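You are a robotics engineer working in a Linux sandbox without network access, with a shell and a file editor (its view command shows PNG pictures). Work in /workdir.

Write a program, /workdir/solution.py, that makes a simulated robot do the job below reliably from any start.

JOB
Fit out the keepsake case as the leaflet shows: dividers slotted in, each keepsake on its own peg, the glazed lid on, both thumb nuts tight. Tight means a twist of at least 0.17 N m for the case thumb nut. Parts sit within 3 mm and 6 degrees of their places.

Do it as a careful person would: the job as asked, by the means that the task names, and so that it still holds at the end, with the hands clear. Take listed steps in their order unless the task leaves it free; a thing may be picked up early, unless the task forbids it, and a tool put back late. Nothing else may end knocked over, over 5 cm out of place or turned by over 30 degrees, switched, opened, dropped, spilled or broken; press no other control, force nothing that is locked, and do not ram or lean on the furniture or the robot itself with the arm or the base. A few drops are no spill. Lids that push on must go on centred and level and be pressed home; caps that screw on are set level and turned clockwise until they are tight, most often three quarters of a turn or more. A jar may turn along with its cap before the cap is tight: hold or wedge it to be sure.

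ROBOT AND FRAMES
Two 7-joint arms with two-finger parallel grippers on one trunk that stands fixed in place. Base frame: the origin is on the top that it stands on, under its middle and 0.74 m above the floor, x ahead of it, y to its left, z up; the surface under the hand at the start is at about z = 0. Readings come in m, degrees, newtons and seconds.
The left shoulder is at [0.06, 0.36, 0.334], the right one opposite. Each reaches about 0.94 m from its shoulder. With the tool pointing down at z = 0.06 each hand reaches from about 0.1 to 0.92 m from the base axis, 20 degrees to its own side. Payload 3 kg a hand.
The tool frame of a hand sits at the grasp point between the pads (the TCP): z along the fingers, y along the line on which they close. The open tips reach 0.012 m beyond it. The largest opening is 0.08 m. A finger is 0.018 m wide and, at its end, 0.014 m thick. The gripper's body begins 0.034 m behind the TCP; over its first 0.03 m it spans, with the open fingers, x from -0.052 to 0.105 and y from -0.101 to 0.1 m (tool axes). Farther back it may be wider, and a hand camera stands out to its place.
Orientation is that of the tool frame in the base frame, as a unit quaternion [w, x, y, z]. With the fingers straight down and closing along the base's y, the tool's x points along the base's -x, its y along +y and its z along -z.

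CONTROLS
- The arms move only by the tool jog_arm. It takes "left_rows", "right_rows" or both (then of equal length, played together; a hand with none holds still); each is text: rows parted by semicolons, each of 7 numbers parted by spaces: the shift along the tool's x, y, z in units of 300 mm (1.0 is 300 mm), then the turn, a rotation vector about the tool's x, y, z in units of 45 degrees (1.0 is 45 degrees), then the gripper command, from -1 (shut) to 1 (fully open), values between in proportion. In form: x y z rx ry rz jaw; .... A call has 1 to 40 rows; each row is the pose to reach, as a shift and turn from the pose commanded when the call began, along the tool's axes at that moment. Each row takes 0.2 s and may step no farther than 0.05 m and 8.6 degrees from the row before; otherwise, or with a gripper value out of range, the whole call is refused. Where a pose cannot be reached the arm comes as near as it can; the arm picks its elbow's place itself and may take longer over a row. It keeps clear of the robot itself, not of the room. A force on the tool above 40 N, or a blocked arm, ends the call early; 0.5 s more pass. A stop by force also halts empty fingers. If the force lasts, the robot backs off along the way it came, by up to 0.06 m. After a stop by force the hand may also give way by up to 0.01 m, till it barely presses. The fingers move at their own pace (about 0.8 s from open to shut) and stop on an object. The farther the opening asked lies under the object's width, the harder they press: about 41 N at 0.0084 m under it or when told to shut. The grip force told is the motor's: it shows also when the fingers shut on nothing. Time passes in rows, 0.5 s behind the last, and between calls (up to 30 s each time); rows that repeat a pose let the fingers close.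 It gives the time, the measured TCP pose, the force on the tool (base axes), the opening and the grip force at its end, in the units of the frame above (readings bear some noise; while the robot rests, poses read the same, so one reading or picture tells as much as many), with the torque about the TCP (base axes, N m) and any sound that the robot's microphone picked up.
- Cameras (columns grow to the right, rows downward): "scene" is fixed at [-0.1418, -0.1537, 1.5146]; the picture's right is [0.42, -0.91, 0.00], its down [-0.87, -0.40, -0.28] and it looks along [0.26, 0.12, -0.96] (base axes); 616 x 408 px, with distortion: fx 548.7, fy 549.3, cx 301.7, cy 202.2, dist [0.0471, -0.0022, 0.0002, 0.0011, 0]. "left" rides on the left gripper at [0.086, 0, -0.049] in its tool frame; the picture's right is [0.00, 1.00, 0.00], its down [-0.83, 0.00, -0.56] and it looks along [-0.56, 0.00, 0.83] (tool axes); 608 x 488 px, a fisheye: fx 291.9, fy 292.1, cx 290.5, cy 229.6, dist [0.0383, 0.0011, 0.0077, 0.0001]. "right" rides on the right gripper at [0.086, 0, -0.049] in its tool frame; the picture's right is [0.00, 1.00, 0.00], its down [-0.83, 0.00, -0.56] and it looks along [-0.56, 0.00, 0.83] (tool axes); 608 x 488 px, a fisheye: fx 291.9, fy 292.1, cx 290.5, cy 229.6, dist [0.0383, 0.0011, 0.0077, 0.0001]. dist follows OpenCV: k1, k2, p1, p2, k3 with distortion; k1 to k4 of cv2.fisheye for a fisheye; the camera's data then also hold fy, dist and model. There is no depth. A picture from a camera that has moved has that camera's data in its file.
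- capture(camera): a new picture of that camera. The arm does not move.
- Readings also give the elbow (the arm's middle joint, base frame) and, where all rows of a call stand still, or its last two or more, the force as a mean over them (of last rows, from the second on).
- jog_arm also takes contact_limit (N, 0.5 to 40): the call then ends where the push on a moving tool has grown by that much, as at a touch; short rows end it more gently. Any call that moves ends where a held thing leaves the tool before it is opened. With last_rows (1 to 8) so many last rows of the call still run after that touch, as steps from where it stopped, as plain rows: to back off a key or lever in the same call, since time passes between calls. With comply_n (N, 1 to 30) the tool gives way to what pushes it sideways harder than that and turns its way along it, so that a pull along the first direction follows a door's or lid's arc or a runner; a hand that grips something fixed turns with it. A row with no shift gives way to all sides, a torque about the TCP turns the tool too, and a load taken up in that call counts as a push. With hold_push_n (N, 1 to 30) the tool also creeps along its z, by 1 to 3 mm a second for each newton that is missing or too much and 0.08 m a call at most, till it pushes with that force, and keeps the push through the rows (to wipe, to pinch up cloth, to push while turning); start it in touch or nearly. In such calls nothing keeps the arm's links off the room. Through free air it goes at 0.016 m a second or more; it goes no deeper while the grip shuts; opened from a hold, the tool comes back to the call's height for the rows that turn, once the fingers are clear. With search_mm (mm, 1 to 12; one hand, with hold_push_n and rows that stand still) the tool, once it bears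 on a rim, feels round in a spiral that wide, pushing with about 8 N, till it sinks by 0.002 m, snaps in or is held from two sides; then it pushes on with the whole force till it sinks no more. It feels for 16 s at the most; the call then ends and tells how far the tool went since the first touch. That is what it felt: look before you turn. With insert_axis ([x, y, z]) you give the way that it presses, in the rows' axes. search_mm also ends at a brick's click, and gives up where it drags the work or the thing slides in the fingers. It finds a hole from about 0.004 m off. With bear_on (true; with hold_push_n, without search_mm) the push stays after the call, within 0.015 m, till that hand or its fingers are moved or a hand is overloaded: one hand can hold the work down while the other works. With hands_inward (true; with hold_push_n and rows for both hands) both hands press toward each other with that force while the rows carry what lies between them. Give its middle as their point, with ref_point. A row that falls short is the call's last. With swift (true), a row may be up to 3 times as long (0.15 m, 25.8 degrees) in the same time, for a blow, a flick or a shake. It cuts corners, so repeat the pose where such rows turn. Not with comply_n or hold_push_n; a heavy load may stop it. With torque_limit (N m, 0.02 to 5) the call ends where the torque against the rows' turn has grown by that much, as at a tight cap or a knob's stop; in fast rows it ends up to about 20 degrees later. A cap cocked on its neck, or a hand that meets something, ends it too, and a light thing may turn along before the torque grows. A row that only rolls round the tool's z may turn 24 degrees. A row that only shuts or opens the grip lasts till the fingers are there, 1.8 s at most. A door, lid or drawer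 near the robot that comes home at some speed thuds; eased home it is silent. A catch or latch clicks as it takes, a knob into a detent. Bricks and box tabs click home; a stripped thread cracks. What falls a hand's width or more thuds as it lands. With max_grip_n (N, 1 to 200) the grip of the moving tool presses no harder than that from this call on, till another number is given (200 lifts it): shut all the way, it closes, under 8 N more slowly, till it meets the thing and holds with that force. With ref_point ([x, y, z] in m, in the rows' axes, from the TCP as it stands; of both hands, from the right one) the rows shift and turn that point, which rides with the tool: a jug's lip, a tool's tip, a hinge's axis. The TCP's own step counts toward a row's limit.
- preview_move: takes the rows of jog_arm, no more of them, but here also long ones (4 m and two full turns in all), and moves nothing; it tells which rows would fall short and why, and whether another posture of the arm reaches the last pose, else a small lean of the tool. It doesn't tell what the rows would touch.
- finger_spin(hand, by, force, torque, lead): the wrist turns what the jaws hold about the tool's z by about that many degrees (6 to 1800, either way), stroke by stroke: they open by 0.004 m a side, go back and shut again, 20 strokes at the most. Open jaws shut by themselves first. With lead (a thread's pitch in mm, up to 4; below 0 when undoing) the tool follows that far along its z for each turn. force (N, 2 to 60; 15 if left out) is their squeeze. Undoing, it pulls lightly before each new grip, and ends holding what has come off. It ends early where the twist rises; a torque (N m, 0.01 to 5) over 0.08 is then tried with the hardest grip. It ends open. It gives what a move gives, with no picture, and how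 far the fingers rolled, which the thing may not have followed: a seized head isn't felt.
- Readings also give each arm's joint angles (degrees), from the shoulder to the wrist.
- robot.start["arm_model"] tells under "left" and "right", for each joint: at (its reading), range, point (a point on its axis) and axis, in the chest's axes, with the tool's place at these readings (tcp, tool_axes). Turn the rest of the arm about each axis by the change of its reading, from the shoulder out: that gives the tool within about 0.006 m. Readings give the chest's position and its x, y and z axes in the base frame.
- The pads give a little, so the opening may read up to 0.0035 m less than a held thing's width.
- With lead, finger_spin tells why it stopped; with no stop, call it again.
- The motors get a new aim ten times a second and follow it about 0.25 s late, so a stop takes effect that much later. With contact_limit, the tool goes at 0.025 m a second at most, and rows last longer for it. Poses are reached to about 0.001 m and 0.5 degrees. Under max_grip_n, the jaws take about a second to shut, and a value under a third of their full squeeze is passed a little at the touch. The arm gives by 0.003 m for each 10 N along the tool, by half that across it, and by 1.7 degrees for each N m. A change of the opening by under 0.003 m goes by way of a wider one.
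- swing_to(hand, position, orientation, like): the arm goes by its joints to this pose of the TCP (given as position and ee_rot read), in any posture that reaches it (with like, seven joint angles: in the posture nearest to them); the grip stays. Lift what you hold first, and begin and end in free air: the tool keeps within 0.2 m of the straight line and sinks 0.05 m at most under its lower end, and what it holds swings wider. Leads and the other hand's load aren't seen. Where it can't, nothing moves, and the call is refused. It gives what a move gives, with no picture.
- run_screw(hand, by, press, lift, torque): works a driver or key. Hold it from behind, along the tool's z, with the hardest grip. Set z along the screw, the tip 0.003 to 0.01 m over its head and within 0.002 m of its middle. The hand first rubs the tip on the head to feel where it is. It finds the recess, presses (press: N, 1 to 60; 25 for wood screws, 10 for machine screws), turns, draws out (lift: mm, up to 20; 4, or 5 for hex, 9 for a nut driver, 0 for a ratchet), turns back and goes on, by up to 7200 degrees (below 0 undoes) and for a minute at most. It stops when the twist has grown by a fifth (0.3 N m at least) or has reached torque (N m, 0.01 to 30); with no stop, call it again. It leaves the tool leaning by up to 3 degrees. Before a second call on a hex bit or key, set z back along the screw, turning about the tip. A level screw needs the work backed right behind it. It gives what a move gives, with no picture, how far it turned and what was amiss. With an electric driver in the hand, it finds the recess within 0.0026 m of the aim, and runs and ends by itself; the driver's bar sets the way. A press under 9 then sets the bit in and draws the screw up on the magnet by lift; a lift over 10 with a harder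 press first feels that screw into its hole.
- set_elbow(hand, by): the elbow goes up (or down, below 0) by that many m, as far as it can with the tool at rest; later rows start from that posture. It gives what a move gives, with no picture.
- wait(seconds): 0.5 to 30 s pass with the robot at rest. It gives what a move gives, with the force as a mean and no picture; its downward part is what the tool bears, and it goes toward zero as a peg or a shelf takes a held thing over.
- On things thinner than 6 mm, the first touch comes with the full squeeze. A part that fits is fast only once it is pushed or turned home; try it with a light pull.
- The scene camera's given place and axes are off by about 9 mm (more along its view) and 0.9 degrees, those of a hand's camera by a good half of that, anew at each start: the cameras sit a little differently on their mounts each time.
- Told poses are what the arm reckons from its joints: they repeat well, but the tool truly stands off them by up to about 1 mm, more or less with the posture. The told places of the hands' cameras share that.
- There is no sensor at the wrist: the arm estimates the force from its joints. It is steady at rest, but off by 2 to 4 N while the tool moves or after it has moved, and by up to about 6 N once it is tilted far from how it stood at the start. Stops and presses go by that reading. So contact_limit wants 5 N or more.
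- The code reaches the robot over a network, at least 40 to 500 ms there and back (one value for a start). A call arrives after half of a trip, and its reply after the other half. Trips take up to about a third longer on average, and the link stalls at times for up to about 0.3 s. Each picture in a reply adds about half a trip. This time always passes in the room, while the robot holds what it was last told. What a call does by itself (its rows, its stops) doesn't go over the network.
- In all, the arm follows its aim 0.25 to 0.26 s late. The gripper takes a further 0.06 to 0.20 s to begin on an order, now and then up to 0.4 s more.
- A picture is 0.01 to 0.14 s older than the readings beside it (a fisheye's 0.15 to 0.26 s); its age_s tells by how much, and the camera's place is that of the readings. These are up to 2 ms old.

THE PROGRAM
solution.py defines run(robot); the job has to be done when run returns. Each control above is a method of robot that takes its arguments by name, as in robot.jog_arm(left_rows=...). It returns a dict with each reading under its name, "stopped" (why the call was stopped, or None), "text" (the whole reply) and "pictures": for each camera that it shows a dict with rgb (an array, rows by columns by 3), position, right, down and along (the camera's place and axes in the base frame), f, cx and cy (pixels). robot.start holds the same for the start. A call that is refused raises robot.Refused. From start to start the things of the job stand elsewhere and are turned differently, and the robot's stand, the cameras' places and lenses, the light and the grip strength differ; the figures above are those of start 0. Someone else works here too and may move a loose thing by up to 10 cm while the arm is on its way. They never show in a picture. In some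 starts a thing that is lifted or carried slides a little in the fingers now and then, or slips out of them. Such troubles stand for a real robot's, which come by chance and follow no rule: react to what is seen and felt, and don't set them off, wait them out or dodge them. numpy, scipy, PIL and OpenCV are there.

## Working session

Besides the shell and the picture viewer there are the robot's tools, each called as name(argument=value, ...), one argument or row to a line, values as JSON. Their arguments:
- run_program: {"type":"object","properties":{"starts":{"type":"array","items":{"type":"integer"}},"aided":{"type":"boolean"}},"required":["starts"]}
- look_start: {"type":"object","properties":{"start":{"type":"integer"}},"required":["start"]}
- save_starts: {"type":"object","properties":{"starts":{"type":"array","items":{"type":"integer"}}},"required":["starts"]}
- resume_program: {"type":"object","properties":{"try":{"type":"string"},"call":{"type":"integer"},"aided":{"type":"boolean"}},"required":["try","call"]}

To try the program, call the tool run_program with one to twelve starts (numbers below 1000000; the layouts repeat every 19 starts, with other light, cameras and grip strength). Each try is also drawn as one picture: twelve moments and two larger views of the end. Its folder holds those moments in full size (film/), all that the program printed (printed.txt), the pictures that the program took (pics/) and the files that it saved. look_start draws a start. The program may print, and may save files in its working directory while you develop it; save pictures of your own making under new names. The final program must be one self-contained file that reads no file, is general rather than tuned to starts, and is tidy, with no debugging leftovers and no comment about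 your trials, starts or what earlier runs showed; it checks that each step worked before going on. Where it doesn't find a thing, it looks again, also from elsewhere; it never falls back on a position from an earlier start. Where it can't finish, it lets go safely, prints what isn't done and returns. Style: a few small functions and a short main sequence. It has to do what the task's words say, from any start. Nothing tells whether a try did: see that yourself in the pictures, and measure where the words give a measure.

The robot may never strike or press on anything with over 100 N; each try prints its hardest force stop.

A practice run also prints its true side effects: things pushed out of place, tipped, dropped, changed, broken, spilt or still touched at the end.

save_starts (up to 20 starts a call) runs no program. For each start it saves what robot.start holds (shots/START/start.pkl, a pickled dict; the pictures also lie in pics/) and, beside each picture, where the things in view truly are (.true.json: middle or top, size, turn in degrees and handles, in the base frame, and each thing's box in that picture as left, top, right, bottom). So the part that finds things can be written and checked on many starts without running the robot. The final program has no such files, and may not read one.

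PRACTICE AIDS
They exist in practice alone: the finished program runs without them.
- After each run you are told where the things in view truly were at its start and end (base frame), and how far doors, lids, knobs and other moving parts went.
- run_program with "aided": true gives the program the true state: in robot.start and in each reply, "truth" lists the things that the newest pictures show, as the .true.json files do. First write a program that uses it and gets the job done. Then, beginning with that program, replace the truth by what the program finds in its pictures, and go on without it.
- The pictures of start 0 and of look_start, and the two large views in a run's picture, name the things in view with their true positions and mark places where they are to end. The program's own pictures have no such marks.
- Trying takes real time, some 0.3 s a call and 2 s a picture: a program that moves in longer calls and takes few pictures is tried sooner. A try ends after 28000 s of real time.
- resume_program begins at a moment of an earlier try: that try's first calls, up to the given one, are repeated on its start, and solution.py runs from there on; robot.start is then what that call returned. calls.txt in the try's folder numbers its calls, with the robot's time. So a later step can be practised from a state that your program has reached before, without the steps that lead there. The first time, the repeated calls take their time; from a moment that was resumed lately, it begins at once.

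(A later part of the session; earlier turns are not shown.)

```bash
cd /workdir/runs; grep -v " search " 017_start4/log.txt | cut -c1-230 | sed 's/| .*\(.\{40\}\)$/| ..\1/' | head -150
```

```text
#28 t35 PRINT No look from there: no hand finds room to get there
#28 t35 calibrate right mount [-1.6, -3.1, 15.4, 0.4, -0.3, -0.0] case [400.1, 117.4, 9.0, -90.4, 0.0, 0.0] | 
#57 t73 calibrate left mount [-4.1, -8.0, 5.0, 0.5, 0.2, -0.5] case [400.5, 117.2, 9.0, -89.9, 0.0, 0.0] | 
#57 t73 make_out mat [340.4, 115.9, -0.1, 180.0, 0.0, -0.0] case [400.5, 116.2, 9.0, -90.0, 0.0, 0.0] | ..90/333 0.64/431 106:0.71/463 75:0.70/459
#57 t73 ===== long divider cpu 68
#59 t109 approach left [277.9, 84.1, 144.6, -90.1, 0.4, 2.4] direct True | 
#61 t110 close_look at [283.0, 117.0, 22.0] err [1.3, 0.4, 0.3] tilt 2/0 | 0.96/112
#67 t118 close_in at [284.0, 117.0, 22.0] err [1.6, -0.0, 0.1] tilt 3/0 | ...95/185 3:0.94/104 3:0.86/288 3:0.71/102
#70 t123 take width 3.1 in hand [-29.8, -0.2, -26.3, 0.2, -0.2, -0.1] | ...95/185 3:0.94/104 3:0.86/288 3:0.71/102
#74 t127 look_at_load change [-0.3, -0.3, -0.1, -0.1, 0.1, 0.1] at [400.0, 117.0, 80.0] err [-0.3, -0.5, 0.1] tilt 0/0 | 0.83/52
#74 t127 take_aim goal [400.3, 87.6, 43.5, -90.0, 0.0, -0.0] case [400.6, 117.2, 9.0, -90.0] [0.4, 0.118, 0.046] | 0.83/52 0.92/160
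#76 t136 lower left -0.3 lag [-0.2, -0.1, -0.3, -0.1] F [-0.3, -1.5, 4.6] | 
#82 t144 check_seat at [401.0, 117.0, 30.0] err [-0.4, -0.8, 0.0] tilt 0/0 fit [-0.5, 0.1, 0.2, -0.0, -0.0, 0.4] | 0.97/103
#82 t144 ===== short divider cpu 69
#85 t158 approach right [191.6, 96.2, 144.8, 90.1, -0.1, 0.4] direct True | 
#87 t159 close_look at [191.0, 117.0, 22.0] err [0.8, -0.2, -0.2] tilt 0/0 | 1.00/94
#93 t166 close_in at [191.0, 117.0, 22.0] err [1.0, -0.1, -0.3] tilt 0/0 | 0.97/186 0.98/92 0.96/276 0.97/90
#96 t171 take width 3.4 in hand [19.4, 0.1, -25.8, -179.8, 0.2, 0.0] | ...00/94 0.97/186 0.98/92 0.96/276 0.97/90
#100 t177 look_at_load change [-1.1, 0.9, -0.3, -1.0, 0.4, -0.1] at [401.0, 180.0, 80.0] err [-1.2, 0.8, -0.3] tilt 0/1 | 0.90/52
#100 t177 take_aim goal [420.4, 179.9, 43.0, 180.3, 0.7, 0.2] case [399.8, 118.8, 9.0, -90.3] [0.4, 0.118, 0.046] | 0.90/52 0.90/344
#102 t181 lower left 38.7 lag [-0.6, -0.1, 38.7, 0.0] F [-0.8, 0.5, 0.1] | 
#107 t190 look_at_load change [0.3, 0.4, 0.3, -0.2, -0.2, 0.1] at [400.0, 180.0, 80.0] err [0.4, -1.0, -0.7] tilt 0/2 | 0.90/50
#107 t190 take_aim goal [380.7, 180.5, 42.4, 0.2, 0.5, -0.0] case [400.3, 117.6, 9.0, -90.7] [0.401, 0.118, 0.046] | 0.90/50 0.81/332
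#109 t199 lower left 1.7 lag [0.4, -0.5, 1.7, 0.0] F [0.8, -0.9, 0.7] | 
#115 t207 check_seat at [401.0, 180.0, 30.0] err [0.1, -0.4, 0.0] tilt 0/0 fit [-0.0, 0.1, 0.0, -0.0, -0.0, 0.0] | 0.98/62
#115 t207 ===== short divider cpu 71
#117 t211 approach right [237.0, 16.1, 144.9, 90.0, -0.1, 0.9] direct True | 
#119 t212 close_look at [236.0, 37.0, 22.0] err [0.2, -0.0, 0.2] tilt 0/0 | 1.00/94
#125 t220 close_in at [236.0, 37.0, 22.0] err [0.2, 0.1, -0.2] tilt 0/0 | 0.98/171 1.00/77 0.98/245 0.96/75
#128 t224 take width 3.4 in hand [20.2, 0.0, -25.9, -179.8, 0.5, 0.1] | ...00/94 0.98/171 1.00/77 0.98/245 0.96/75
#132 t230 look_at_load change [-0.7, 0.8, -0.3, -0.8, 0.0, -0.6] at [400.0, 54.0, 80.0] err [0.5, -1.6, -0.4] tilt 0/1 | 0.98/45
#132 t230 take_aim goal [380.2, 55.8, 43.1, 0.1, 0.6, -0.3] case [401.3, 117.4, 9.0, -90.5] [0.401, 0.118, 0.046] | 0.98/45 0.82/381
#134 t238 lower left -0.5 lag [0.0, -0.3, -0.5, -0.2] F [-0.6, 0.4, 3.5] | 
#140 t246 check_seat at [401.0, 55.0, 30.0] err [0.8, -0.6, 0.0] tilt 0/0 fit [-0.0, -0.1, 0.1, -0.2, -0.0, -0.1] | 1.00/62
#140 t246 ===== short divider cpu 73
#142 t251 approach right [237.4, 176.1, 145.1, 90.1, -0.1, 1.0] direct True | 
#144 t252 close_look at [236.0, 197.0, 22.0] err [0.5, -0.1, -0.1] tilt 0/0 | 0.98/94
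#150 t259 close_in at [236.0, 197.0, 21.0] err [0.7, 0.3, -0.5] tilt 0/0 | 0.99/169 0.99/76 0.96/261 0.93/91
#153 t264 take width 3.4 in hand [19.7, -0.1, -25.9, -179.8, -0.1, 0.5] | ...98/94 0.99/169 0.99/76 0.96/261 0.93/91
#157 t270 look_at_load change [-1.1, 0.2, -0.1, -0.4, 0.8, -0.2] at [401.0, 118.0, 79.0] err [-1.2, 0.6, -0.6] tilt 0/0 | 0.84/50
#157 t270 take_aim goal [421.0, 118.2, 43.0, 179.6, 0.6, 0.5] case [400.8, 118.8, 9.0, -90.6] [0.401, 0.118, 0.046] | 0.84/50 0.84/447
#159 t274 lower left 38.2 lag [-0.4, 0.6, 38.2, 0.4] F [-2.6, -0.2, 1.0] | 
#164 t278 look_at_load change [1.0, 0.0, 1.1, -0.1, -1.1, -0.2] at [402.0, 118.0, 81.0] err [-1.3, 0.1, 0.8] tilt 0/3 | 0.87/45
#164 t278 take_aim goal [420.5, 117.9, 41.4, 179.7, -0.5, 0.3] case [400.7, 118.7, 9.0, -90.6] [0.401, 0.118, 0.046] | 0.87/45 0.81/449
#166 t287 lower left 0.5 lag [0.2, -0.1, 0.5, -0.0] F [-2.9, -2.8, 9.0] | 
#172 t295 check_seat at [401.0, 119.0, 30.0] err [-1.3, 0.7, 0.0] tilt 0/0 fit [0.0, 0.1, 0.3, -0.3, 0.0, 0.1] | 0.97/61
#172 t295 ===== urchin shell cpu 75
#174 t300 approach right [286.2, -120.6, 140.0, 89.9, 0.0, -0.0] direct True | 
#176 t301 close_look at [288.0, -120.0, 20.0] err [0.3, 0.2, -0.0] tilt 0/0 | ../92 83:0.73/114 102:0.75/114 179:0.77/98
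#179 t306 TRUTH-CHANGE urchin shell [0.288, -0.12, 0.02] -> [0.37, -0.154, 0.02] tilt 0
#179 t306 close_in TROUBLE it is not where it was 0.43/189 0.09/97
#179 t306 take TROUBLE it is not where it was 0.83/92 83:0.73/114 102:0.75/114 179:0.77/98 0.43/189 0.09/97
#179 t306 PRINT urchin shell: it is not where it was
#208 t344 make_out mat [340.4, 115.9, -0.1, 180.0, 0.0, -0.0] case [401.1, 116.8, 9.0, -90.2, 0.0, 0.0] | ..:0.90/326 0.88/265 78:0.83/295 108:0.84/
#210 t380 approach left [368.3, -155.9, 139.5, -135.0, -0.0, 0.0] direct True | 
#212 t381 close_look at [370.0, -154.0, 20.0] err [0.2, -0.5, 0.3] tilt 0/0 | ../100 83:0.65/114 91:0.64/129 179:0.81/99
#218 t389 close_in at [371.0, -154.0, 21.0] err [0.9, 0.1, 0.8] tilt 0/0 | 0.75/198 0.86/97 0.76/310 0.79/113
#221 t395 take width 28.3 in hand [-0.4, 0.1, -21.6, 135.0, -0.1, -0.1] | ..81/99 0.75/198 0.86/97 0.76/310 0.79/113
#225 t401 look_at_load change [-0.2, 0.6, 0.6, -0.0, 1.5, -1.1] at [432.0, 210.0, 78.0] err [0.1, 1.6, 0.5] tilt 3/5 | 3:0.85/80
#225 t401 take_aim goal [429.4, 208.0, 38.1, -135.0, 6.7, 0.1] case [401.0, 117.1, 9.0, -90.0] [0.401, 0.118, 0.046] | 3:0.85/80 0.79/309
#227 t405 lower left 7.7 lag [0.4, -0.3, 7.7, -0.1] F [-2.4, -0.8, 3.1] | 
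#232 t411 look_at_load change [-0.1, -0.3, -0.1, 0.0, 0.4, -1.3] at [431.0, 210.0, 78.0] err [0.2, 0.9, 0.8] tilt 2/5 | 0.79/85
#232 t411 take_aim goal [429.8, 208.4, 38.2, -135.1, 6.1, -0.6] case [400.9, 117.3, 9.0, -90.1] [0.401, 0.118, 0.046] | 0.79/85 0.78/306
#234 t416 lower left 7.6 lag [0.1, 0.1, 7.6, -0.0] F [-0.5, -2.4, -1.0] | 
#239 t422 look_at_load change [-0.0, 0.4, 0.2, 0.0, 1.1, 0.8] at [431.0, 210.0, 78.0] err [0.2, 2.1, 1.3] tilt 4/8 | 4:0.91/81
#239 t422 take_aim goal [429.1, 208.3, 38.2, -135.0, 8.2, 0.8] case [401.1, 117.5, 9.0, -90.1] [0.401, 0.118, 0.046] | 4:0.91/81 0.77/312
#241 t426 lower left 8.1 lag [-0.1, 0.5, 8.1, -0.1] F [0.1, -1.3, -0.5] | 
#246 t432 look_at_load change [0.3, 1.4, 0.9, 0.0, 1.9, 3.3] at [432.0, 211.0, 79.0] err [1.4, 2.5, 2.1] tilt 6/9 | 7:0.81/91
#246 t432 take_aim goal [428.2, 207.9, 37.1, -134.6, 7.2, 4.7] case [401.0, 117.3, 9.0, -90.1] [0.401, 0.118, 0.046] | 7:0.81/91 0.80/317
#247 t435 jog_arm STOP stopped in row 4 (left hand): the force on the tool passed its limit at 40 N (the readings are from after the stop); the commanded pose is now the measured one ['stopped in row 4 (left hand): the force on th
#247 t435 PRINT urchin shell: the left hand did not get through
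#253 t447 lower left 2.7 lag [0.5, -0.1, 2.7, -0.2] F [0.8, -1.9, 0.5] | 
#256 t452 set_down BAD at [220.0, -80.0, 20.0] err [-211.1, -287.6, -57.0] tilt 0/9 | 
#260 t461 TRUTH-CHANGE urchin shell [0.431, 0.208, 0.077] -> [0.22, -0.082, 0.02] tilt 0
#281 t488 make_out mat [340.4, 115.9, -0.1, 180.0, 0.0, -0.0] case [400.9, 116.6, 9.0, -90.1, 0.0, 0.0] | ..0.88/332 0.89/333 95:0.70/376 79:0.76/38
#283 t522 approach right [219.3, -82.6, 140.9, 75.0, 0.0, -0.0] direct True | 
#285 t523 close_look at [220.0, -82.0, 20.0] err [0.4, -0.3, 0.3] tilt 0/0 | ..9/94 84:0.76/113 107:0.81/97 179:0.84/97
#291 t532 close_in at [220.0, -83.0, 21.0] err [0.1, -1.3, 1.4] tilt 0/0 | 0.76/192 0.67/98 0.68/304 0.71/113
#294 t538 take width 28.6 in hand [-0.9, 0.1, -21.2, -75.2, 0.2, -0.1] | ..84/97 0.76/192 0.67/98 0.68/304 0.71/113
#298 t545 look_at_load change [0.1, -1.2, 0.2, -0.0, 1.2, 1.1] at [433.0, 209.0, 78.0] err [1.8, -1.4, 0.7] tilt 4/5 | 4:0.79/92
#298 t545 take_aim goal [429.2, 210.4, 38.6, 134.8, -1.9, -5.9] case [400.3, 118.7, 9.0, -90.6] [0.401, 0.118, 0.046] | 4:0.79/92 0.86/288
#300 t550 lower left 1.8 lag [0.8, -0.3, 1.8, 0.2] F [-0.4, -0.5, 0.6] | 
#306 t557 check_seat at [432.0, 211.0, 28.0] err [2.3, -0.7, 0.0] tilt 0/0 fit [0.2, -0.7, 1.4, 0.0, 0.2, 0.3] | 0.77/97
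#306 t557 ===== pine cone cpu 172
#310 t579 approach left [223.5, -246.6, 133.8, -165.0, 0.0, -0.0] direct True | 
#312 t580 close_look at [227.0, -246.0, 19.0] err [0.8, 0.5, 0.2] tilt 0/0 | ../143 80:0.70/165 179:0.75/102 23:0.64/81
#318 t588 close_in at [226.0, -246.0, 18.0] err [0.5, 0.1, -0.8] tilt 0/0 | 0.63/274 0.66/151 0.63/443 0.65/168
#321 t594 take width 24.7 in hand [0.1, 0.1, -24.7, 164.8, -0.2, -0.2] | ..4/81 0.63/274 0.66/151 0.63/443 0.65/168
#325 t603 look_at_load change [-0.2, 1.8, 0.2, -0.0, 0.5, 3.4] at [432.0, 149.0, 85.0] err [-1.5, -0.2, -0.1] tilt 3/0 | 3:0.58/133
#325 t603 take_aim goal [431.1, 149.8, 41.0, 0.6, -0.6, 3.4] case [400.8, 117.8, 9.0, -89.6] [0.4, 0.118, 0.046] | 3:0.58/133 0.83/496
#327 t608 lower left 1.1 lag [0.2, -1.2, 1.1, -0.1] F [1.1, -2.1, 1.4] | 
#333 t615 check_seat at [432.0, 149.0, 36.0] err [0.6, -2.0, -0.5] tilt 0/0 fit [-0.8, -0.8, -0.2, 0.0, 0.2, -0.6] | 0.63/150
#333 t615 ===== thread reel cpu 176
#333 t615 approach TROUBLE no hand finds room to get there 
#333 t615 take TROUBLE no hand finds room to get there 
#333 t615 PRINT thread reel: no hand finds room to get there
#362 t652 make_out mat [340.4, 115.9, -0.1, 180.0, 0.0, -0.0] case [400.1, 117.6, 9.0, -89.8, 0.0, 0.0] | ..:0.92/328 0.93/328 103:0.70/354 87:0.73/
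#362 t652 approach TROUBLE no hand finds room to get there 
#362 t652 take TROUBLE no hand finds room to get there 
#362 t652 PRINT thread reel: no hand finds room to get there
#391 t719 make_out mat [340.4, 115.9, -0.1, 180.0, 0.0, -0.0] case [400.1, 117.4, 9.0, -89.8, 0.0, 0.0] | ..:0.89/327 0.66/430 107:0.66/459 71:0.65/
#394 t760 jog_arm STOP stopped in row 19 (right hand): the force on the tool passed its limit at 58 N (the readings are from after the stop); the commanded pose is now the measured one ['stopped in row 19 (right hand): the force o
#396 t773 jog_arm STOP stopped in row 3 (right hand): the force on the tool passed its limit at 40 N (the readings are from after the stop); the commanded pose is now the measured one ['stopped in row 3 (right hand): the force on 
#396 t773 approach TROUBLE the right hand did not get through 
#396 t773 take TROUBLE the right hand did not get through 
#396 t773 PRINT thread reel: the right hand did not get through
#425 t810 make_out mat [340.4, 115.9, -0.1, 180.0, 0.0, -0.0] case [400.1, 117.6, 9.0, -89.8, 0.0, 0.0] | ..:0.91/330 0.88/280 108:0.88/317 76:0.87/
#428 t852 jog_arm STOP stopped in row 19 (right hand): the force on the tool passed its limit at 42 N (the readings are from after the stop); the commanded pose is now the measured one ['stopped in row 19 (right hand): the force o
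#430 t864 jog_arm STOP stopped in row 2 (right hand): the force on the tool passed its limit at 40 N (the readings are from after the stop); the commanded pose is now the measured one ['stopped in row 2 (right hand): the force on 
#430 t864 approach TROUBLE the right hand did not get through 
#430 t864 take TROUBLE the right hand did not get through 
#430 t864 PRINT thread reel: the right hand did not get through
#459 t902 make_out mat [340.4, 115.9, -0.1, 180.0, 0.0, -0.0] case [400.2, 117.5, 9.0, -89.8, 0.0, 0.0] | ..:0.91/332 0.89/277 107:0.83/325 75:0.81/
#459 t902 approach TROUBLE no hand finds room to get there 
#459 t902 take TROUBLE no hand finds room to get there 
#459 t902 PRINT thread reel: no hand finds room to get there
#488 t971 make_out mat [340.4, 115.9, -0.1, 180.0, 0.0, -0.0] case [400.2, 117.6, 9.0, -89.8, 0.0, 0.0] | ..:0.93/340 0.85/256 77:0.88/300 104:0.87/
#490 t1007 jog_arm STOP stopped in row 26 (right hand): the force on the tool passed its limit at 56 N (the readings are from after the stop); the commanded pose is now the measured one ['stopped in row 26 (right hand): the force 
#492 t1019 jog_arm STOP stopped in row 3 (right hand): the force on the tool passed its limit at 40 N (the readings are from after the stop); the commanded pose is now the measured one ['stopped in row 3 (right hand): the force on
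#492 t1019 approach TROUBLE the right hand did not get through 
#492 t1019 take TROUBLE the right hand did not get through 
#492 t1019 PRINT thread reel: the right hand did not get through
#521 t1058 make_out mat [340.4, 115.9, -0.1, 180.0, 0.0, -0.0] case [400.3, 117.3, 9.0, -89.8, 0.0, 0.0] | ..:0.90/333 0.89/279 105:0.84/315 76:0.82/
#524 t1100 jog_arm STOP stopped in row 19 (right hand): the force on the tool passed its limit at 46 N (the readings are from after the stop); the commanded pose is now the measured one ['stopped in row 19 (right hand): the force 
#526 t1111 jog_arm STOP stopped in row 3 (right hand): the force on the tool passed its limit at 47 N (the readings are from after the stop); the commanded pose is now the measured one ['stopped in row 3 (right hand): the force on
#526 t1111 approach TROUBLE the right hand did not get through 
#526 t1111 take TROUBLE the right hand did not get through 
#526 t1111 PRINT thread reel: the right hand did not get through
#555 t1149 make_out mat [340.4, 115.9, -0.1, 180.0, 0.0, -0.0] case [400.2, 117.6, 9.0, -89.8, 0.0, 0.0] | ..:0.94/327 0.82/264 108:0.83/318 73:0.82/
#558 t1190 jog_arm STOP stopped in row 19 (right hand): the force on the tool passed its limit at 40 N (the readings are from after the stop); the commanded pose is now the measured one ['stopped in row 19 (right hand): the force 
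#560 t1205 jog_arm STOP stopped in row 2 (right hand): the force on the tool passed its limit at 40 N (the readings are from after the stop); the commanded pose is now the measured one ['stopped in row 2 (right hand): the force on
#560 t1205 approach TROUBLE the right hand did not get through 
#560 t1205 take TROUBLE the right hand did not get through 
#560 t1205 PRINT thread reel: the right hand did not get through
#564 t1212 install TROUBLE the thread reel could not be put in its place 0.82/264 108:0.83/318 73:0.82/315 177:0.84/263 0.93/328 99:0.75/348 81:0.76/369 179:0.94/327 0.82/264 108:0.83/318 73:0.82/315 177:0.84/263
#564 t1212 PRINT Stopped: the thread reel could not be put in its place. Not done: thread reel, table bell, bottle cork, chess pawn, toy lighthouse, painted egg, lid, thumb nut, thumb nut
#564 t1212 END cpu 463 rss 221 MB
```

```bash
cd /workdir/runs; grep -v " search " 017_start6/log.txt | grep -v make_out | cut -c1-230 | sed 's/| .*\(.\{40\}\)$/| ..\1/' | head -170
```

```text
#28 t36 PRINT No look from there: no hand finds room to get there
#28 t36 calibrate right mount [0.4, 0.7, 11.6, 0.5, 0.1, 0.3] case [421.2, 202.2, 9.0, -94.6, 0.0, 0.0] | 
#57 t75 calibrate left mount [-3.1, -6.3, -8.8, -0.3, -0.0, -0.0] case [422.0, 201.6, 9.0, -94.7, 0.0, 0.0] | 
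#57 t75 ===== long divider cpu 67
#60 t117 approach right [288.5, 214.8, 146.5, 90.0, 0.1, -0.7] direct True | 
#62 t118 close_look at [290.0, 211.0, 23.0] err [0.5, -4.0, 0.9] tilt 1/0 | 1.00/116
#68 t126 close_in at [290.0, 215.0, 23.0] err [0.6, 0.4, 0.8] tilt 1/0 | 0.98/195 0.99/80 0.97/272 0.97/74
#71 t131 take width 3.4 in hand [2.1, 0.1, -26.4, 179.9, -0.8, -0.2] | ..00/116 0.98/195 0.99/80 0.97/272 0.97/74
#75 t135 look_at_load change [-0.5, 0.7, -1.2, 0.1, 1.0, -0.0] at [423.0, 202.0, 79.0] err [0.8, 0.7, -0.3] tilt 1/1 | 0.89/28
#75 t135 take_aim goal [420.4, 199.7, 44.7, 85.2, 0.2, -0.2] case [421.3, 202.3, 9.0, -94.7] [0.421, 0.202, 0.046] | 0.89/28 0.93/151
#77 t144 lower left -0.5 lag [-0.2, 0.2, -0.5, -0.1] F [-1.8, 0.2, 3.3] | 
#83 t152 check_seat at [421.0, 202.0, 30.0] err [0.3, 0.3, 0.0] tilt 0/0 fit [-0.0, -0.4, 0.4, -0.1, 0.0, -0.0] | 1.00/111
#83 t152 ===== short divider cpu 69
#85 t155 approach right [244.6, 113.8, 143.6, 89.9, -0.3, 1.1] direct True | 
#87 t156 close_look at [242.0, 135.0, 22.0] err [0.3, 0.3, -0.1] tilt 0/0 | 0.96/94
#93 t164 close_in at [242.0, 136.0, 21.0] err [0.5, 0.6, -0.8] tilt 0/0 | 0.99/171 0.99/77 0.95/246 0.87/75
#96 t169 take width 3.2 in hand [19.3, 0.1, -26.4, -180.0, -0.2, -0.1] | ...96/94 0.99/171 0.99/77 0.95/246 0.87/75
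#100 t175 look_at_load change [-1.6, 0.5, -0.9, 0.1, 0.6, 0.2] at [425.0, 265.0, 79.0] err [-2.2, 1.3, -2.0] tilt 0/0 | 0.94/36
#100 t175 take_aim goal [446.1, 262.6, 44.2, 175.2, 0.4, 0.3] case [420.7, 202.8, 9.0, -94.6] [0.421, 0.202, 0.046] | 0.94/36 0.93/334
#102 t184 lower left -0.4 lag [-0.4, -0.2, -0.4, -0.2] F [-3.1, 1.0, 5.8] | 
#108 t191 check_seat at [426.0, 265.0, 30.0] err [-1.3, 0.6, 0.0] tilt 0/0 fit [-0.0, -0.2, 0.2, -0.3, -0.0, 0.0] | 1.00/44
#108 t191 ===== short divider cpu 70
#110 t195 approach right [244.5, 275.0, 144.0, 90.1, 0.2, 1.0] direct True | 
#112 t197 close_look at [242.0, 295.0, 22.0] err [0.0, -0.0, 0.3] tilt 1/0 | 1.00/78
#118 t204 close_in at [242.0, 295.0, 22.0] err [0.4, 0.4, -0.1] tilt 0/0 | 0.97/171 0.94/80 0.95/246 0.91/74
#121 t210 take width 3.2 in hand [20.8, 0.0, -26.3, -180.0, 0.3, 0.0] | ...00/78 0.97/171 0.94/80 0.95/246 0.91/74
#125 t216 look_at_load change [-1.3, 0.5, -0.0, 0.0, 1.4, -0.2] at [415.0, 141.0, 80.0] err [-1.3, 0.4, -0.1] tilt 1/0 | 0.94/36
#125 t216 take_aim goal [436.8, 137.6, 43.2, 174.8, 1.6, -0.1] case [421.0, 201.9, 9.0, -95.0] [0.421, 0.202, 0.046] | 0.94/36 0.84/367
#127 t225 lower left 0.6 lag [-0.0, 0.7, 0.6, 0.3] F [-2.0, 1.7, 9.4] | 
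#133 t232 check_seat at [416.0, 140.0, 30.0] err [-1.3, 0.1, 0.0] tilt 0/0 fit [-0.0, 0.3, 0.3, 0.3, 0.0, -0.1] | 1.00/64
#133 t232 ===== short divider cpu 72
#135 t237 approach right [197.2, 193.7, 143.6, 90.1, -0.2, -0.2] direct True | 
#137 t238 close_look at [198.0, 215.0, 22.0] err [0.9, -0.3, 0.5] tilt 1/0 | 0.96/94
#143 t246 close_in at [198.0, 215.0, 22.0] err [0.5, 0.4, -0.4] tilt 0/0 | 0.95/169 0.92/75 0.96/240 0.91/78
#146 t251 take width 3.2 in hand [20.6, 0.4, -25.6, 179.8, 0.4, -1.1] | ...96/94 0.95/169 0.92/75 0.96/240 0.91/78
#150 t256 look_at_load change [-0.8, 1.1, 2.2, 0.2, 1.9, 1.4] at [421.0, 203.0, 82.0] err [-0.3, 0.6, 2.0] tilt 2/1 | 1.00/36
#150 t256 take_aim goal [440.9, 200.1, 40.7, 175.1, 2.1, 0.4] case [421.0, 202.2, 9.0, -94.8] [0.421, 0.202, 0.046] | 1.00/36 0.82/446
#152 t266 lower left 1.5 lag [0.6, 0.1, 1.5, 0.1] F [-3.7, 1.4, 10.4] | 
#158 t273 check_seat at [421.0, 202.0, 30.0] err [-1.0, 1.2, 0.0] tilt 0/0 fit [0.0, -0.1, 0.3, 0.0, -0.0, 0.0] | 1.00/46
#158 t273 ===== urchin shell cpu 74
#160 t278 approach right [114.7, 150.2, 131.2, 150.0, -0.0, -0.0] direct True | 
#162 t279 close_look at [115.0, 152.0, 11.0] err [0.7, 0.1, -0.2] tilt 0/0 | ..2/92 86:0.73/133 102:0.79/99 177:0.90/98
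#165 t283 TRUTH-CHANGE urchin shell [0.114, 0.152, 0.011] -> [0.092, 0.103, 0.011] tilt 0
#165 t283 close_in TROUBLE it is not where it was 0.42/189 0.07/97
#165 t283 take TROUBLE it is not where it was 0.82/92 86:0.73/133 102:0.79/99 177:0.90/98 0.42/189 0.07/97
#165 t283 PRINT urchin shell: it is not where it was
#196 t361 approach left [92.1, 101.7, 130.8, -120.0, -0.0, -0.0] direct True | 
#198 t362 close_look at [92.0, 103.0, 11.0] err [-0.0, -0.3, -0.1] tilt 0/0 | ..5/99 81:0.84/113 97:0.82/119 178:0.94/98
#204 t370 close_in at [92.0, 103.0, 11.0] err [0.1, -0.1, 0.2] tilt 0/0 | 0.89/196 0.85/97 0.82/308 0.71/112
#207 t376 take width 28.6 in hand [-0.5, 0.0, -22.1, 119.7, -0.1, 0.2] | ..94/98 0.89/196 0.85/97 0.82/308 0.71/112
#211 t385 look_at_load change [-0.5, 2.4, 2.1, 0.0, 4.1, -0.0] at [460.0, 293.0, 80.0] err [1.1, 2.4, 1.4] tilt 2/6 | 0.84/88
#211 t385 take_aim goal [455.8, 289.3, 37.3, -139.1, 6.2, 6.1] case [421.9, 201.5, 9.0, -94.8] [0.421, 0.202, 0.046] | 0.84/88 0.89/318
#212 t388 jog_arm STOP stopped in row 5 (left hand): the force on the tool passed its limit at 40 N (the readings are from after the stop); the commanded pose is now the measured one ['stopped in row 5 (left hand): the force on th
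#212 t388 PRINT urchin shell: the left hand did not get through
#218 t402 lower left 2.2 lag [0.0, 0.2, 2.2, 0.2] F [1.9, -0.2, -0.1] | 
#221 t407 set_down BAD at [239.0, -240.0, 11.0] err [-219.8, -530.7, -68.0] tilt 0/6 | 
#225 t416 TRUTH-CHANGE urchin shell [0.459, 0.291, 0.079] -> [0.24, -0.243, 0.011] tilt 0
#249 t490 approach left [240.4, -242.7, 131.1, -135.0, -0.0, 0.0] direct True | 
#251 t491 close_look at [241.0, -243.0, 11.0] err [0.9, 0.5, 0.2] tilt 0/0 | ..3/99 75:0.75/112 97:0.95/115 178:0.91/96
#257 t499 close_in at [241.0, -242.0, 11.0] err [1.0, 0.9, 0.2] tilt 0/0 | 0.87/196 0.85/97 0.77/307 0.69/112
#260 t505 take width 28.6 in hand [-0.3, 0.1, -21.6, 135.3, -0.1, -0.2] | ..91/96 0.87/196 0.85/97 0.77/307 0.69/112
#264 t513 look_at_load change [0.6, 1.6, 1.5, 0.0, 1.3, 0.6] at [460.0, 293.0, 80.0] err [2.1, 1.8, 2.1] tilt 4/5 | 4:0.86/79
#264 t513 take_aim goal [456.3, 289.5, 37.4, -140.4, 5.6, 1.0] case [421.7, 201.6, 9.0, -94.7] [0.421, 0.202, 0.046] | 4:0.86/79 0.83/315
#266 t517 lower left 9.8 lag [-0.5, 0.8, 9.8, 0.0] F [0.5, -0.9, -0.2] | 
#271 t523 look_at_load change [0.0, 0.1, 0.0, 0.0, 0.4, 0.5] at [460.0, 291.0, 78.0] err [1.9, 1.9, 2.1] tilt 3/4 | 3:0.82/78
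#271 t523 take_aim goal [456.9, 289.9, 37.2, -140.5, 3.6, 1.7] case [421.6, 201.6, 9.0, -94.7] [0.421, 0.202, 0.046] | 3:0.82/78 0.86/318
#273 t527 lower left 11.4 lag [0.1, -0.5, 11.4, 0.2] F [4.2, -4.1, 3.8] | 
#278 t533 look_at_load change [0.5, -0.3, -0.1, 0.0, -2.5, -1.7] at [460.0, 292.0, 78.0] err [1.7, 1.7, 1.1] tilt 6/6 | 6:0.85/80
#278 t533 take_aim goal [456.7, 289.2, 37.4, -140.4, 5.1, -1.3] case [421.7, 201.7, 9.0, -94.7] [0.421, 0.202, 0.046] | 6:0.85/80 0.81/316
#279 t535 jog_arm STOP stopped in row 4 (left hand): the force on the tool passed its limit at 40 N (the readings are from after the stop); the commanded pose is now the measured one ['stopped in row 4 (left hand): the force on th
#279 t535 PRINT urchin shell: the left hand did not get through
#285 t548 lower left 2.3 lag [0.2, 0.2, 2.3, 0.0] F [3.9, 0.4, -0.1] | 
#288 t552 set_down BAD at [220.0, -60.0, 20.0] err [-237.6, -349.8, -57.0] tilt 0/6 | 
#292 t561 TRUTH-CHANGE urchin shell [0.458, 0.29, 0.077] -> [0.221, -0.063, 0.02] tilt 0
#316 t635 approach left [221.2, -63.0, 140.1, -90.0, -0.0, -0.0] direct True | 
#318 t636 close_look at [221.0, -62.0, 20.0] err [0.4, 0.5, 0.0] tilt 0/0 | ..4/99 85:0.73/111 92:0.68/128 178:0.80/97
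#324 t644 close_in at [221.0, -62.0, 20.0] err [0.3, 0.7, 0.4] tilt 0/0 | 0.85/196 0.87/97 0.76/307 0.65/111
#327 t650 take width 28.6 in hand [-0.2, -0.1, -21.9, 90.0, 0.2, 0.2] | ..80/97 0.85/196 0.87/97 0.76/307 0.65/111
#331 t656 look_at_load change [-0.5, 1.3, 0.9, -0.0, 0.8, -1.3] at [458.0, 292.0, 79.0] err [-2.1, 1.5, 0.6] tilt 4/6 | 4:0.84/81
#331 t656 take_aim goal [459.7, 289.1, 38.2, -49.6, 1.1, 6.0] case [422.1, 201.5, 9.0, -94.7] [0.421, 0.202, 0.046] | 4:0.84/81 0.89/502
#333 t661 lower left 6.1 lag [-0.8, -0.1, 6.1, 0.1] F [3.4, 1.5, -1.5] | 
#338 t667 look_at_load change [0.1, 0.8, 0.2, 0.0, -0.5, 4.1] at [460.0, 291.0, 78.0] err [-1.9, 1.0, 1.2] tilt 6/11 | 6:0.83/81
#338 t667 take_aim goal [459.3, 289.8, 38.1, -50.0, -2.8, 5.6] case [422.6, 201.4, 9.0, -94.7] [0.421, 0.202, 0.046] | 6:0.83/81 0.92/483
#340 t672 lower left 5.7 lag [-0.1, -0.3, 5.7, 0.1] F [1.9, -0.4, -1.0] | 
#345 t678 look_at_load change [0.4, -0.8, -0.9, 0.0, -1.6, 5.1] at [462.0, 290.0, 77.0] err [-1.5, 0.8, 0.2] tilt 8/17 | 8:0.88/105
#345 t678 take_aim goal [457.5, 292.0, 39.0, -50.5, -8.1, 4.0] case [422.2, 201.4, 9.0, -94.7] [0.421, 0.202, 0.046] | 8:0.88/105 0.89/481
#347 t683 lower left 6.5 lag [0.8, -0.3, 6.5, -0.5] F [3.8, -0.5, -0.3] | 
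#352 t692 look_at_load change [-0.1, -0.8, -0.5, 0.0, -0.2, 0.2] at [462.0, 292.0, 77.0] err [0.7, -0.8, -0.3] tilt 0/10 | 0.84/122
#352 t692 take_aim goal [458.0, 290.4, 39.3, 40.5, -8.3, -0.9] case [422.7, 201.7, 9.0, -94.5] [0.421, 0.202, 0.046] | 0.84/122 0.87/316
#354 t696 lower left 8.5 lag [-0.1, -0.4, 8.5, 0.5] F [3.9, 0.2, 0.6] | 
#359 t702 look_at_load change [0.2, 0.9, 0.3, -0.0, -0.3, 1.2] at [460.0, 292.0, 78.0] err [-0.7, -0.4, -0.2] tilt 0/9 | 0.75/117
#359 t702 take_aim goal [458.1, 290.8, 38.6, 40.5, -9.6, -1.2] case [422.6, 201.4, 9.0, -94.5] [0.421, 0.202, 0.046] | 0.75/117 0.88/319
#361 t706 lower left 8.8 lag [0.0, 0.2, 8.8, 0.1] F [5.5, -0.3, 0.6] | 
#366 t712 look_at_load change [-0.1, 0.6, 0.2, 0.0, 0.2, 1.0] at [460.0, 291.0, 77.0] err [-0.9, -1.0, 0.3] tilt 0/8 | 0.78/119
#366 t712 take_aim goal [458.4, 290.9, 38.6, 40.5, -10.6, -0.9] case [422.7, 201.4, 9.0, -94.5] [0.421, 0.202, 0.046] | 0.78/119 0.89/314
#368 t716 lower left 8.1 lag [-0.3, -0.6, 8.1, -0.3] F [3.8, -0.5, -1.5] | 
#373 t722 look_at_load change [0.1, -0.3, -0.1, -0.0, -0.5, -0.3] at [461.0, 292.0, 78.0] err [-0.9, -0.5, -0.3] tilt 0/7 | 0.84/119
#373 t722 take_aim goal [458.3, 290.8, 38.7, 40.6, -10.2, -1.4] case [422.6, 201.6, 9.0, -94.5] [0.421, 0.202, 0.046] | 0.84/119 0.88/310
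#375 t726 lower left 8.6 lag [0.1, -0.4, 8.6, 0.1] F [2.7, -0.2, -1.3] | 
#380 t733 look_at_load change [0.1, 0.7, 0.1, 0.0, -0.6, 1.8] at [460.0, 292.0, 78.0] err [-0.6, -1.1, 0.0] tilt 1/8 | 0.83/121
#380 t733 take_aim goal [458.1, 291.0, 38.6, 40.8, -12.1, -2.0] case [422.8, 201.8, 9.0, -94.5] [0.421, 0.202, 0.046] | 0.83/121 0.89/315
#382 t737 lower left 7.0 lag [0.1, 1.0, 7.0, -0.1] F [0.7, -0.3, 0.8] | 
#387 t743 look_at_load change [-0.3, 2.4, 1.0, -0.0, 1.2, 1.2] at [459.0, 290.0, 79.0] err [-2.6, -2.3, 1.2] tilt 2/3 | 0.91/115
#387 t743 take_aim goal [460.5, 291.4, 38.0, 39.9, -13.1, 2.3] case [422.7, 201.5, 9.0, -94.5] [0.421, 0.202, 0.046] | 0.91/115 0.84/306
#388 t746 jog_arm STOP stopped in row 4 (left hand): the force on the tool passed its limit at 54 N (the readings are from after the stop); the commanded pose is now the measured one ['stopped in row 4 (left hand): the force on th
#388 t746 PRINT urchin shell: the left hand did not get through
#394 t761 lower left 1.9 lag [0.1, 0.1, 1.9, 0.3] F [4.6, -0.7, -1.5] | 
#397 t765 set_down BAD at [220.0, -60.0, 20.0] err [-241.9, -351.7, -58.0] tilt 0/3 | 
#401 t774 TRUTH-CHANGE urchin shell [0.462, 0.292, 0.078] -> [0.221, -0.063, 0.02] tilt 0
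#425 t848 approach left [220.2, -63.2, 139.5, -90.0, -0.0, 0.0] direct True | 
#427 t849 close_look at [222.0, -63.0, 20.0] err [0.6, 0.0, -0.1] tilt 0/0 | ../101 78:0.88/112 93:0.79/129 178:0.85/99
#433 t857 close_in at [222.0, -63.0, 20.0] err [0.6, 0.0, -0.2] tilt 0/0 | 0.81/198 0.74/98 0.75/308 0.69/111
#436 t862 take width 28.3 in hand [0.4, -0.1, -22.4, 89.9, 0.2, 0.1] | ..85/99 0.81/198 0.74/98 0.75/308 0.69/111
#440 t869 look_at_load change [-0.3, 1.8, 0.9, -0.0, -0.6, -1.4] at [460.0, 292.0, 80.0] err [-1.2, 0.3, 0.6] tilt 4/4 | 4:0.88/80
#440 t869 take_aim goal [460.9, 289.6, 38.2, -49.6, 1.3, 2.7] case [422.5, 201.6, 9.0, -94.7] [0.421, 0.202, 0.046] | 4:0.88/80 0.88/508
#442 t872 lower left 11.3 lag [-0.3, 0.3, 11.3, 0.0] F [3.5, -0.4, 0.5] | 
#447 t878 look_at_load change [0.0, 0.3, 0.3, 0.0, -0.6, -0.6] at [461.0, 291.0, 78.0] err [-2.5, 1.1, 0.5] tilt 5/5 | 5:0.85/80
#447 t878 take_aim goal [460.7, 289.3, 38.2, -49.5, 1.9, 4.2] case [422.5, 201.8, 9.0, -94.7] [0.421, 0.202, 0.046] | 5:0.85/80 0.90/498
#449 t882 lower left 9.4 lag [-0.6, -0.5, 9.4, -0.1] F [1.8, -0.9, 0.3] | 
#454 t889 look_at_load change [-0.1, 0.9, 0.5, -0.0, 0.8, 1.5] at [461.0, 292.0, 79.0] err [-2.4, 2.1, 1.8] tilt 6/6 | 6:0.87/78
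#454 t889 take_aim goal [460.2, 288.8, 38.3, -49.6, 0.4, 7.0] case [422.4, 201.6, 9.0, -94.8] [0.421, 0.202, 0.046] | 6:0.87/78 0.91/485
#455 t891 jog_arm STOP stopped in row 4 (left hand): the force on the tool passed its limit at 40 N (the readings are from after the stop); the commanded pose is now the measured one ['stopped in row 4 (left hand): the force on th
#455 t891 PRINT urchin shell: the left hand did not get through
#461 t906 lower left 2.3 lag [-0.1, -0.5, 2.3, 0.3] F [4.5, 1.4, -2.0] | 
#464 t910 set_down BAD at [240.0, -240.0, 11.0] err [-223.1, -530.5, -66.0] tilt 0/6 | 
#468 t919 TRUTH-CHANGE urchin shell [0.463, 0.29, 0.077] -> [0.239, -0.243, 0.011] tilt 0
#492 t993 approach left [238.1, -243.7, 132.1, -135.0, -0.0, 0.0] direct True | 
#494 t994 close_look at [240.0, -243.0, 11.0] err [1.2, -0.1, 0.2] tilt 0/0 | ..3/99 83:0.81/113 99:0.89/116 177:0.97/98
#500 t1002 close_in at [240.0, -243.0, 11.0] err [1.2, 0.2, 0.3] tilt 0/0 | 0.84/196 0.78/97 0.81/309 0.83/113
#503 t1008 take width 28.3 in hand [-0.2, -0.0, -22.5, 135.1, -0.2, 0.2] | ..97/98 0.84/196 0.78/97 0.81/309 0.83/113
#507 t1016 look_at_load change [-0.2, 0.2, 0.8, -0.0, 0.8, -0.7] at [461.0, 291.0, 78.0] err [1.3, 1.0, 0.3] tilt 4/5 | 3:0.91/79
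#507 t1016 take_aim goal [458.1, 290.5, 39.2, -140.0, 5.9, 0.0] case [422.2, 201.6, 9.0, -94.8] [0.421, 0.202, 0.046] | 3:0.91/79 0.82/315
#509 t1020 lower left 7.3 lag [-0.1, -0.2, 7.3, -0.1] F [3.6, 0.2, -2.6] | 
#514 t1026 look_at_load change [0.1, 0.9, 1.0, -0.0, 1.6, 0.5] at [461.0, 292.0, 79.0] err [0.9, 2.2, 1.8] tilt 2/4 | 0.85/81
#514 t1026 take_aim goal [457.8, 290.0, 38.0, -140.0, 4.7, 1.5] case [422.2, 201.6, 9.0, -94.8] [0.421, 0.202, 0.046] | 0.85/81 0.85/315
#516 t1030 lower left 10.5 lag [0.1, 0.6, 10.5, 0.2] F [2.2, -0.4, -3.4] | 
#521 t1036 look_at_load change [-0.2, -1.3, -0.8, -0.0, -1.7, -2.3] at [459.0, 290.0, 77.0] err [1.4, 1.0, 0.9] tilt 5/7 | 5:0.85/80
#521 t1036 take_aim goal [458.3, 290.0, 39.1, -140.0, 7.0, -1.4] case [422.3, 201.6, 9.0, -94.8] [0.421, 0.202, 0.046] | 5:0.85/80 0.81/313
#523 t1041 lower left 6.8 lag [0.5, 0.4, 6.8, -0.1] F [2.3, 1.9, -0.4] | 
#528 t1047 look_at_load change [-0.1, 0.1, -0.0, -0.0, 0.0, 0.3] at [459.0, 291.0, 78.0] err [1.3, 0.7, 0.4] tilt 7/10 | 7:0.80/85
#528 t1047 take_aim goal [458.0, 289.4, 39.2, -140.1, 8.7, -1.0] case [422.2, 201.6, 9.0, -94.8] [0.421, 0.202, 0.046] | 7:0.80/85 0.89/299
#530 t1052 lower left 5.8 lag [-0.9, -0.1, 5.8, 0.1] F [3.5, -0.5, -2.2] | 
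#535 t1058 look_at_load change [-0.6, 0.5, 0.6, 0.0, 3.7, 0.8] at [461.0, 291.0, 78.0] err [0.8, 1.9, 1.0] tilt 3/6 | 3:0.75/88
#535 t1058 take_aim goal [458.1, 290.2, 37.9, -139.9, 6.9, 2.0] case [422.1, 201.4, 9.0, -94.8] [0.421, 0.202, 0.046] | 3:0.75/88 0.84/307
#537 t1062 lower left 10.3 lag [0.2, 0.8, 10.3, -0.1] F [4.5, -0.9, -1.8] | 
#542 t1068 look_at_load change [0.3, -0.6, -0.6, 0.0, -2.8, 0.0] at [459.0, 290.0, 78.0] err [0.4, 1.1, 0.1] tilt 7/10 | 7:0.86/86
#542 t1068 take_aim goal [458.4, 290.3, 39.0, -139.9, 6.8, 0.3] case [422.2, 201.4, 9.0, -94.8] [0.421, 0.202, 0.046] | 7:0.86/86 0.86/306
#544 t1072 lower left 8.1 lag [-0.2, -0.0, 8.1, -0.0] F [1.4, 0.6, -2.7] | 
#549 t1078 look_at_load change [0.1, -0.4, -0.0, -0.0, -1.4, -2.0] at [461.0, 291.0, 78.0] err [1.0, 0.8, 0.2] tilt 3/6 | 3:0.88/82
#549 t1078 take_aim goal [459.3, 290.4, 39.0, -139.9, 5.3, -2.2] case [422.0, 201.6, 9.0, -94.8] [0.421, 0.202, 0.046] | 3:0.88/82 0.83/312
#551 t1083 lower left 6.5 lag [0.1, -0.9, 6.5, -0.2] F [2.1, -1.8, -0.5] | 
#556 t1089 look_at_load change [0.2, 0.5, 0.3, -0.0, -0.3, 1.4] at [460.0, 291.0, 79.0] err [0.8, 1.3, 0.9] tilt 8/11 | 8:0.87/86
#556 t1089 take_aim goal [457.9, 289.6, 39.1, -140.0, 8.2, -1.4] case [422.2, 201.9, 9.0, -94.8] [0.421, 0.202, 0.046] | 8:0.87/86 0.90/291
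#558 t1094 lower left 7.2 lag [0.2, 1.5, 7.2, 0.2] F [4.1, 2.0, -0.8] | 
#560 t1096 preview left hand would fall short: row 18, 19, 20, 21 (row 18: joint 7 at its end (1 is at the shoulder); short by 0.003 m and 45.0 degrees; another posture of the arm
#564 t1100 look_at_load change [0.4, 0.4, 0.4, -0.0, -0.0, 1.0] at [460.0, 291.0, 78.0] err [1.3, 1.5, 0.7] tilt 4/5 | 4:0.95/81
#564 t1100 take_aim goal [459.1, 289.0, 38.2, -140.2, 3.4, -0.8] case [422.1, 200.3, 9.0, -95.0] [0.421, 0.2, 0.046] | 4:0.95/81 0.87/302
#566 t1104 lower left 11.4 lag [-1.2, -0.2, 11.4, -0.4] F [3.5, 0.2, 1.5] | 
#567 t1106 PRINT urchin shell: it does not go in
#573 t1122 lower left 1.8 lag [0.4, -0.0, 1.8, 0.1] F [2.4, -0.6, -0.6] | 
#576 t1126 set_down BAD at [240.0, -240.0, 11.0] err [-218.6, -530.1, -66.0] tilt 0/5 | 
#580 t1135 TRUTH-CHANGE urchin shell [0.459, 0.29, 0.077] -> [0.24, -0.242, 0.011] tilt 0
#604 t1210 approach left [240.3, -242.0, 131.1, -135.0, -0.0, 0.0] direct True | 
#606 t1211 close_look at [241.0, -242.0, 11.0] err [0.6, 0.2, 0.1] tilt 0/0 | ..9/99 77:0.83/114 86:0.92/131 179:0.96/97
#612 t1219 close_in at [241.0, -241.0, 11.0] err [0.7, 0.6, 0.2] tilt 0/0 | 0.86/197 0.81/97 0.81/310 0.81/113
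#615 t1225 take width 28.6 in hand [0.2, -0.1, -22.3, 134.8, -0.0, 0.3] | ..96/97 0.86/197 0.81/97 0.81/310 0.81/113
#619 t1233 look_at_load change [-0.8, 0.4, 0.8, -0.0, 3.5, -0.4] at [460.0, 290.0, 79.0] err [0.7, 0.5, 1.1] tilt 3/6 | 3:0.79/89
#619 t1233 take_aim goal [458.5, 288.7, 38.8, -139.7, 7.5, 2.4] case [422.1, 200.2, 9.0, -95.0] [0.421, 0.2, 0.046] | 3:0.79/89 0.85/315
#621 t1237 lower left 9.6 lag [-0.3, 0.7, 9.6, 0.2] F [1.3, -1.9, -2.6] | 
#626 t1243 look_at_load change [0.1, -1.1, -0.7, 0.0, -2.1, -3.8] at [459.0, 288.0, 77.0] err [0.5, 0.3, 0.2] tilt 7/11 | 7:0.86/86
```

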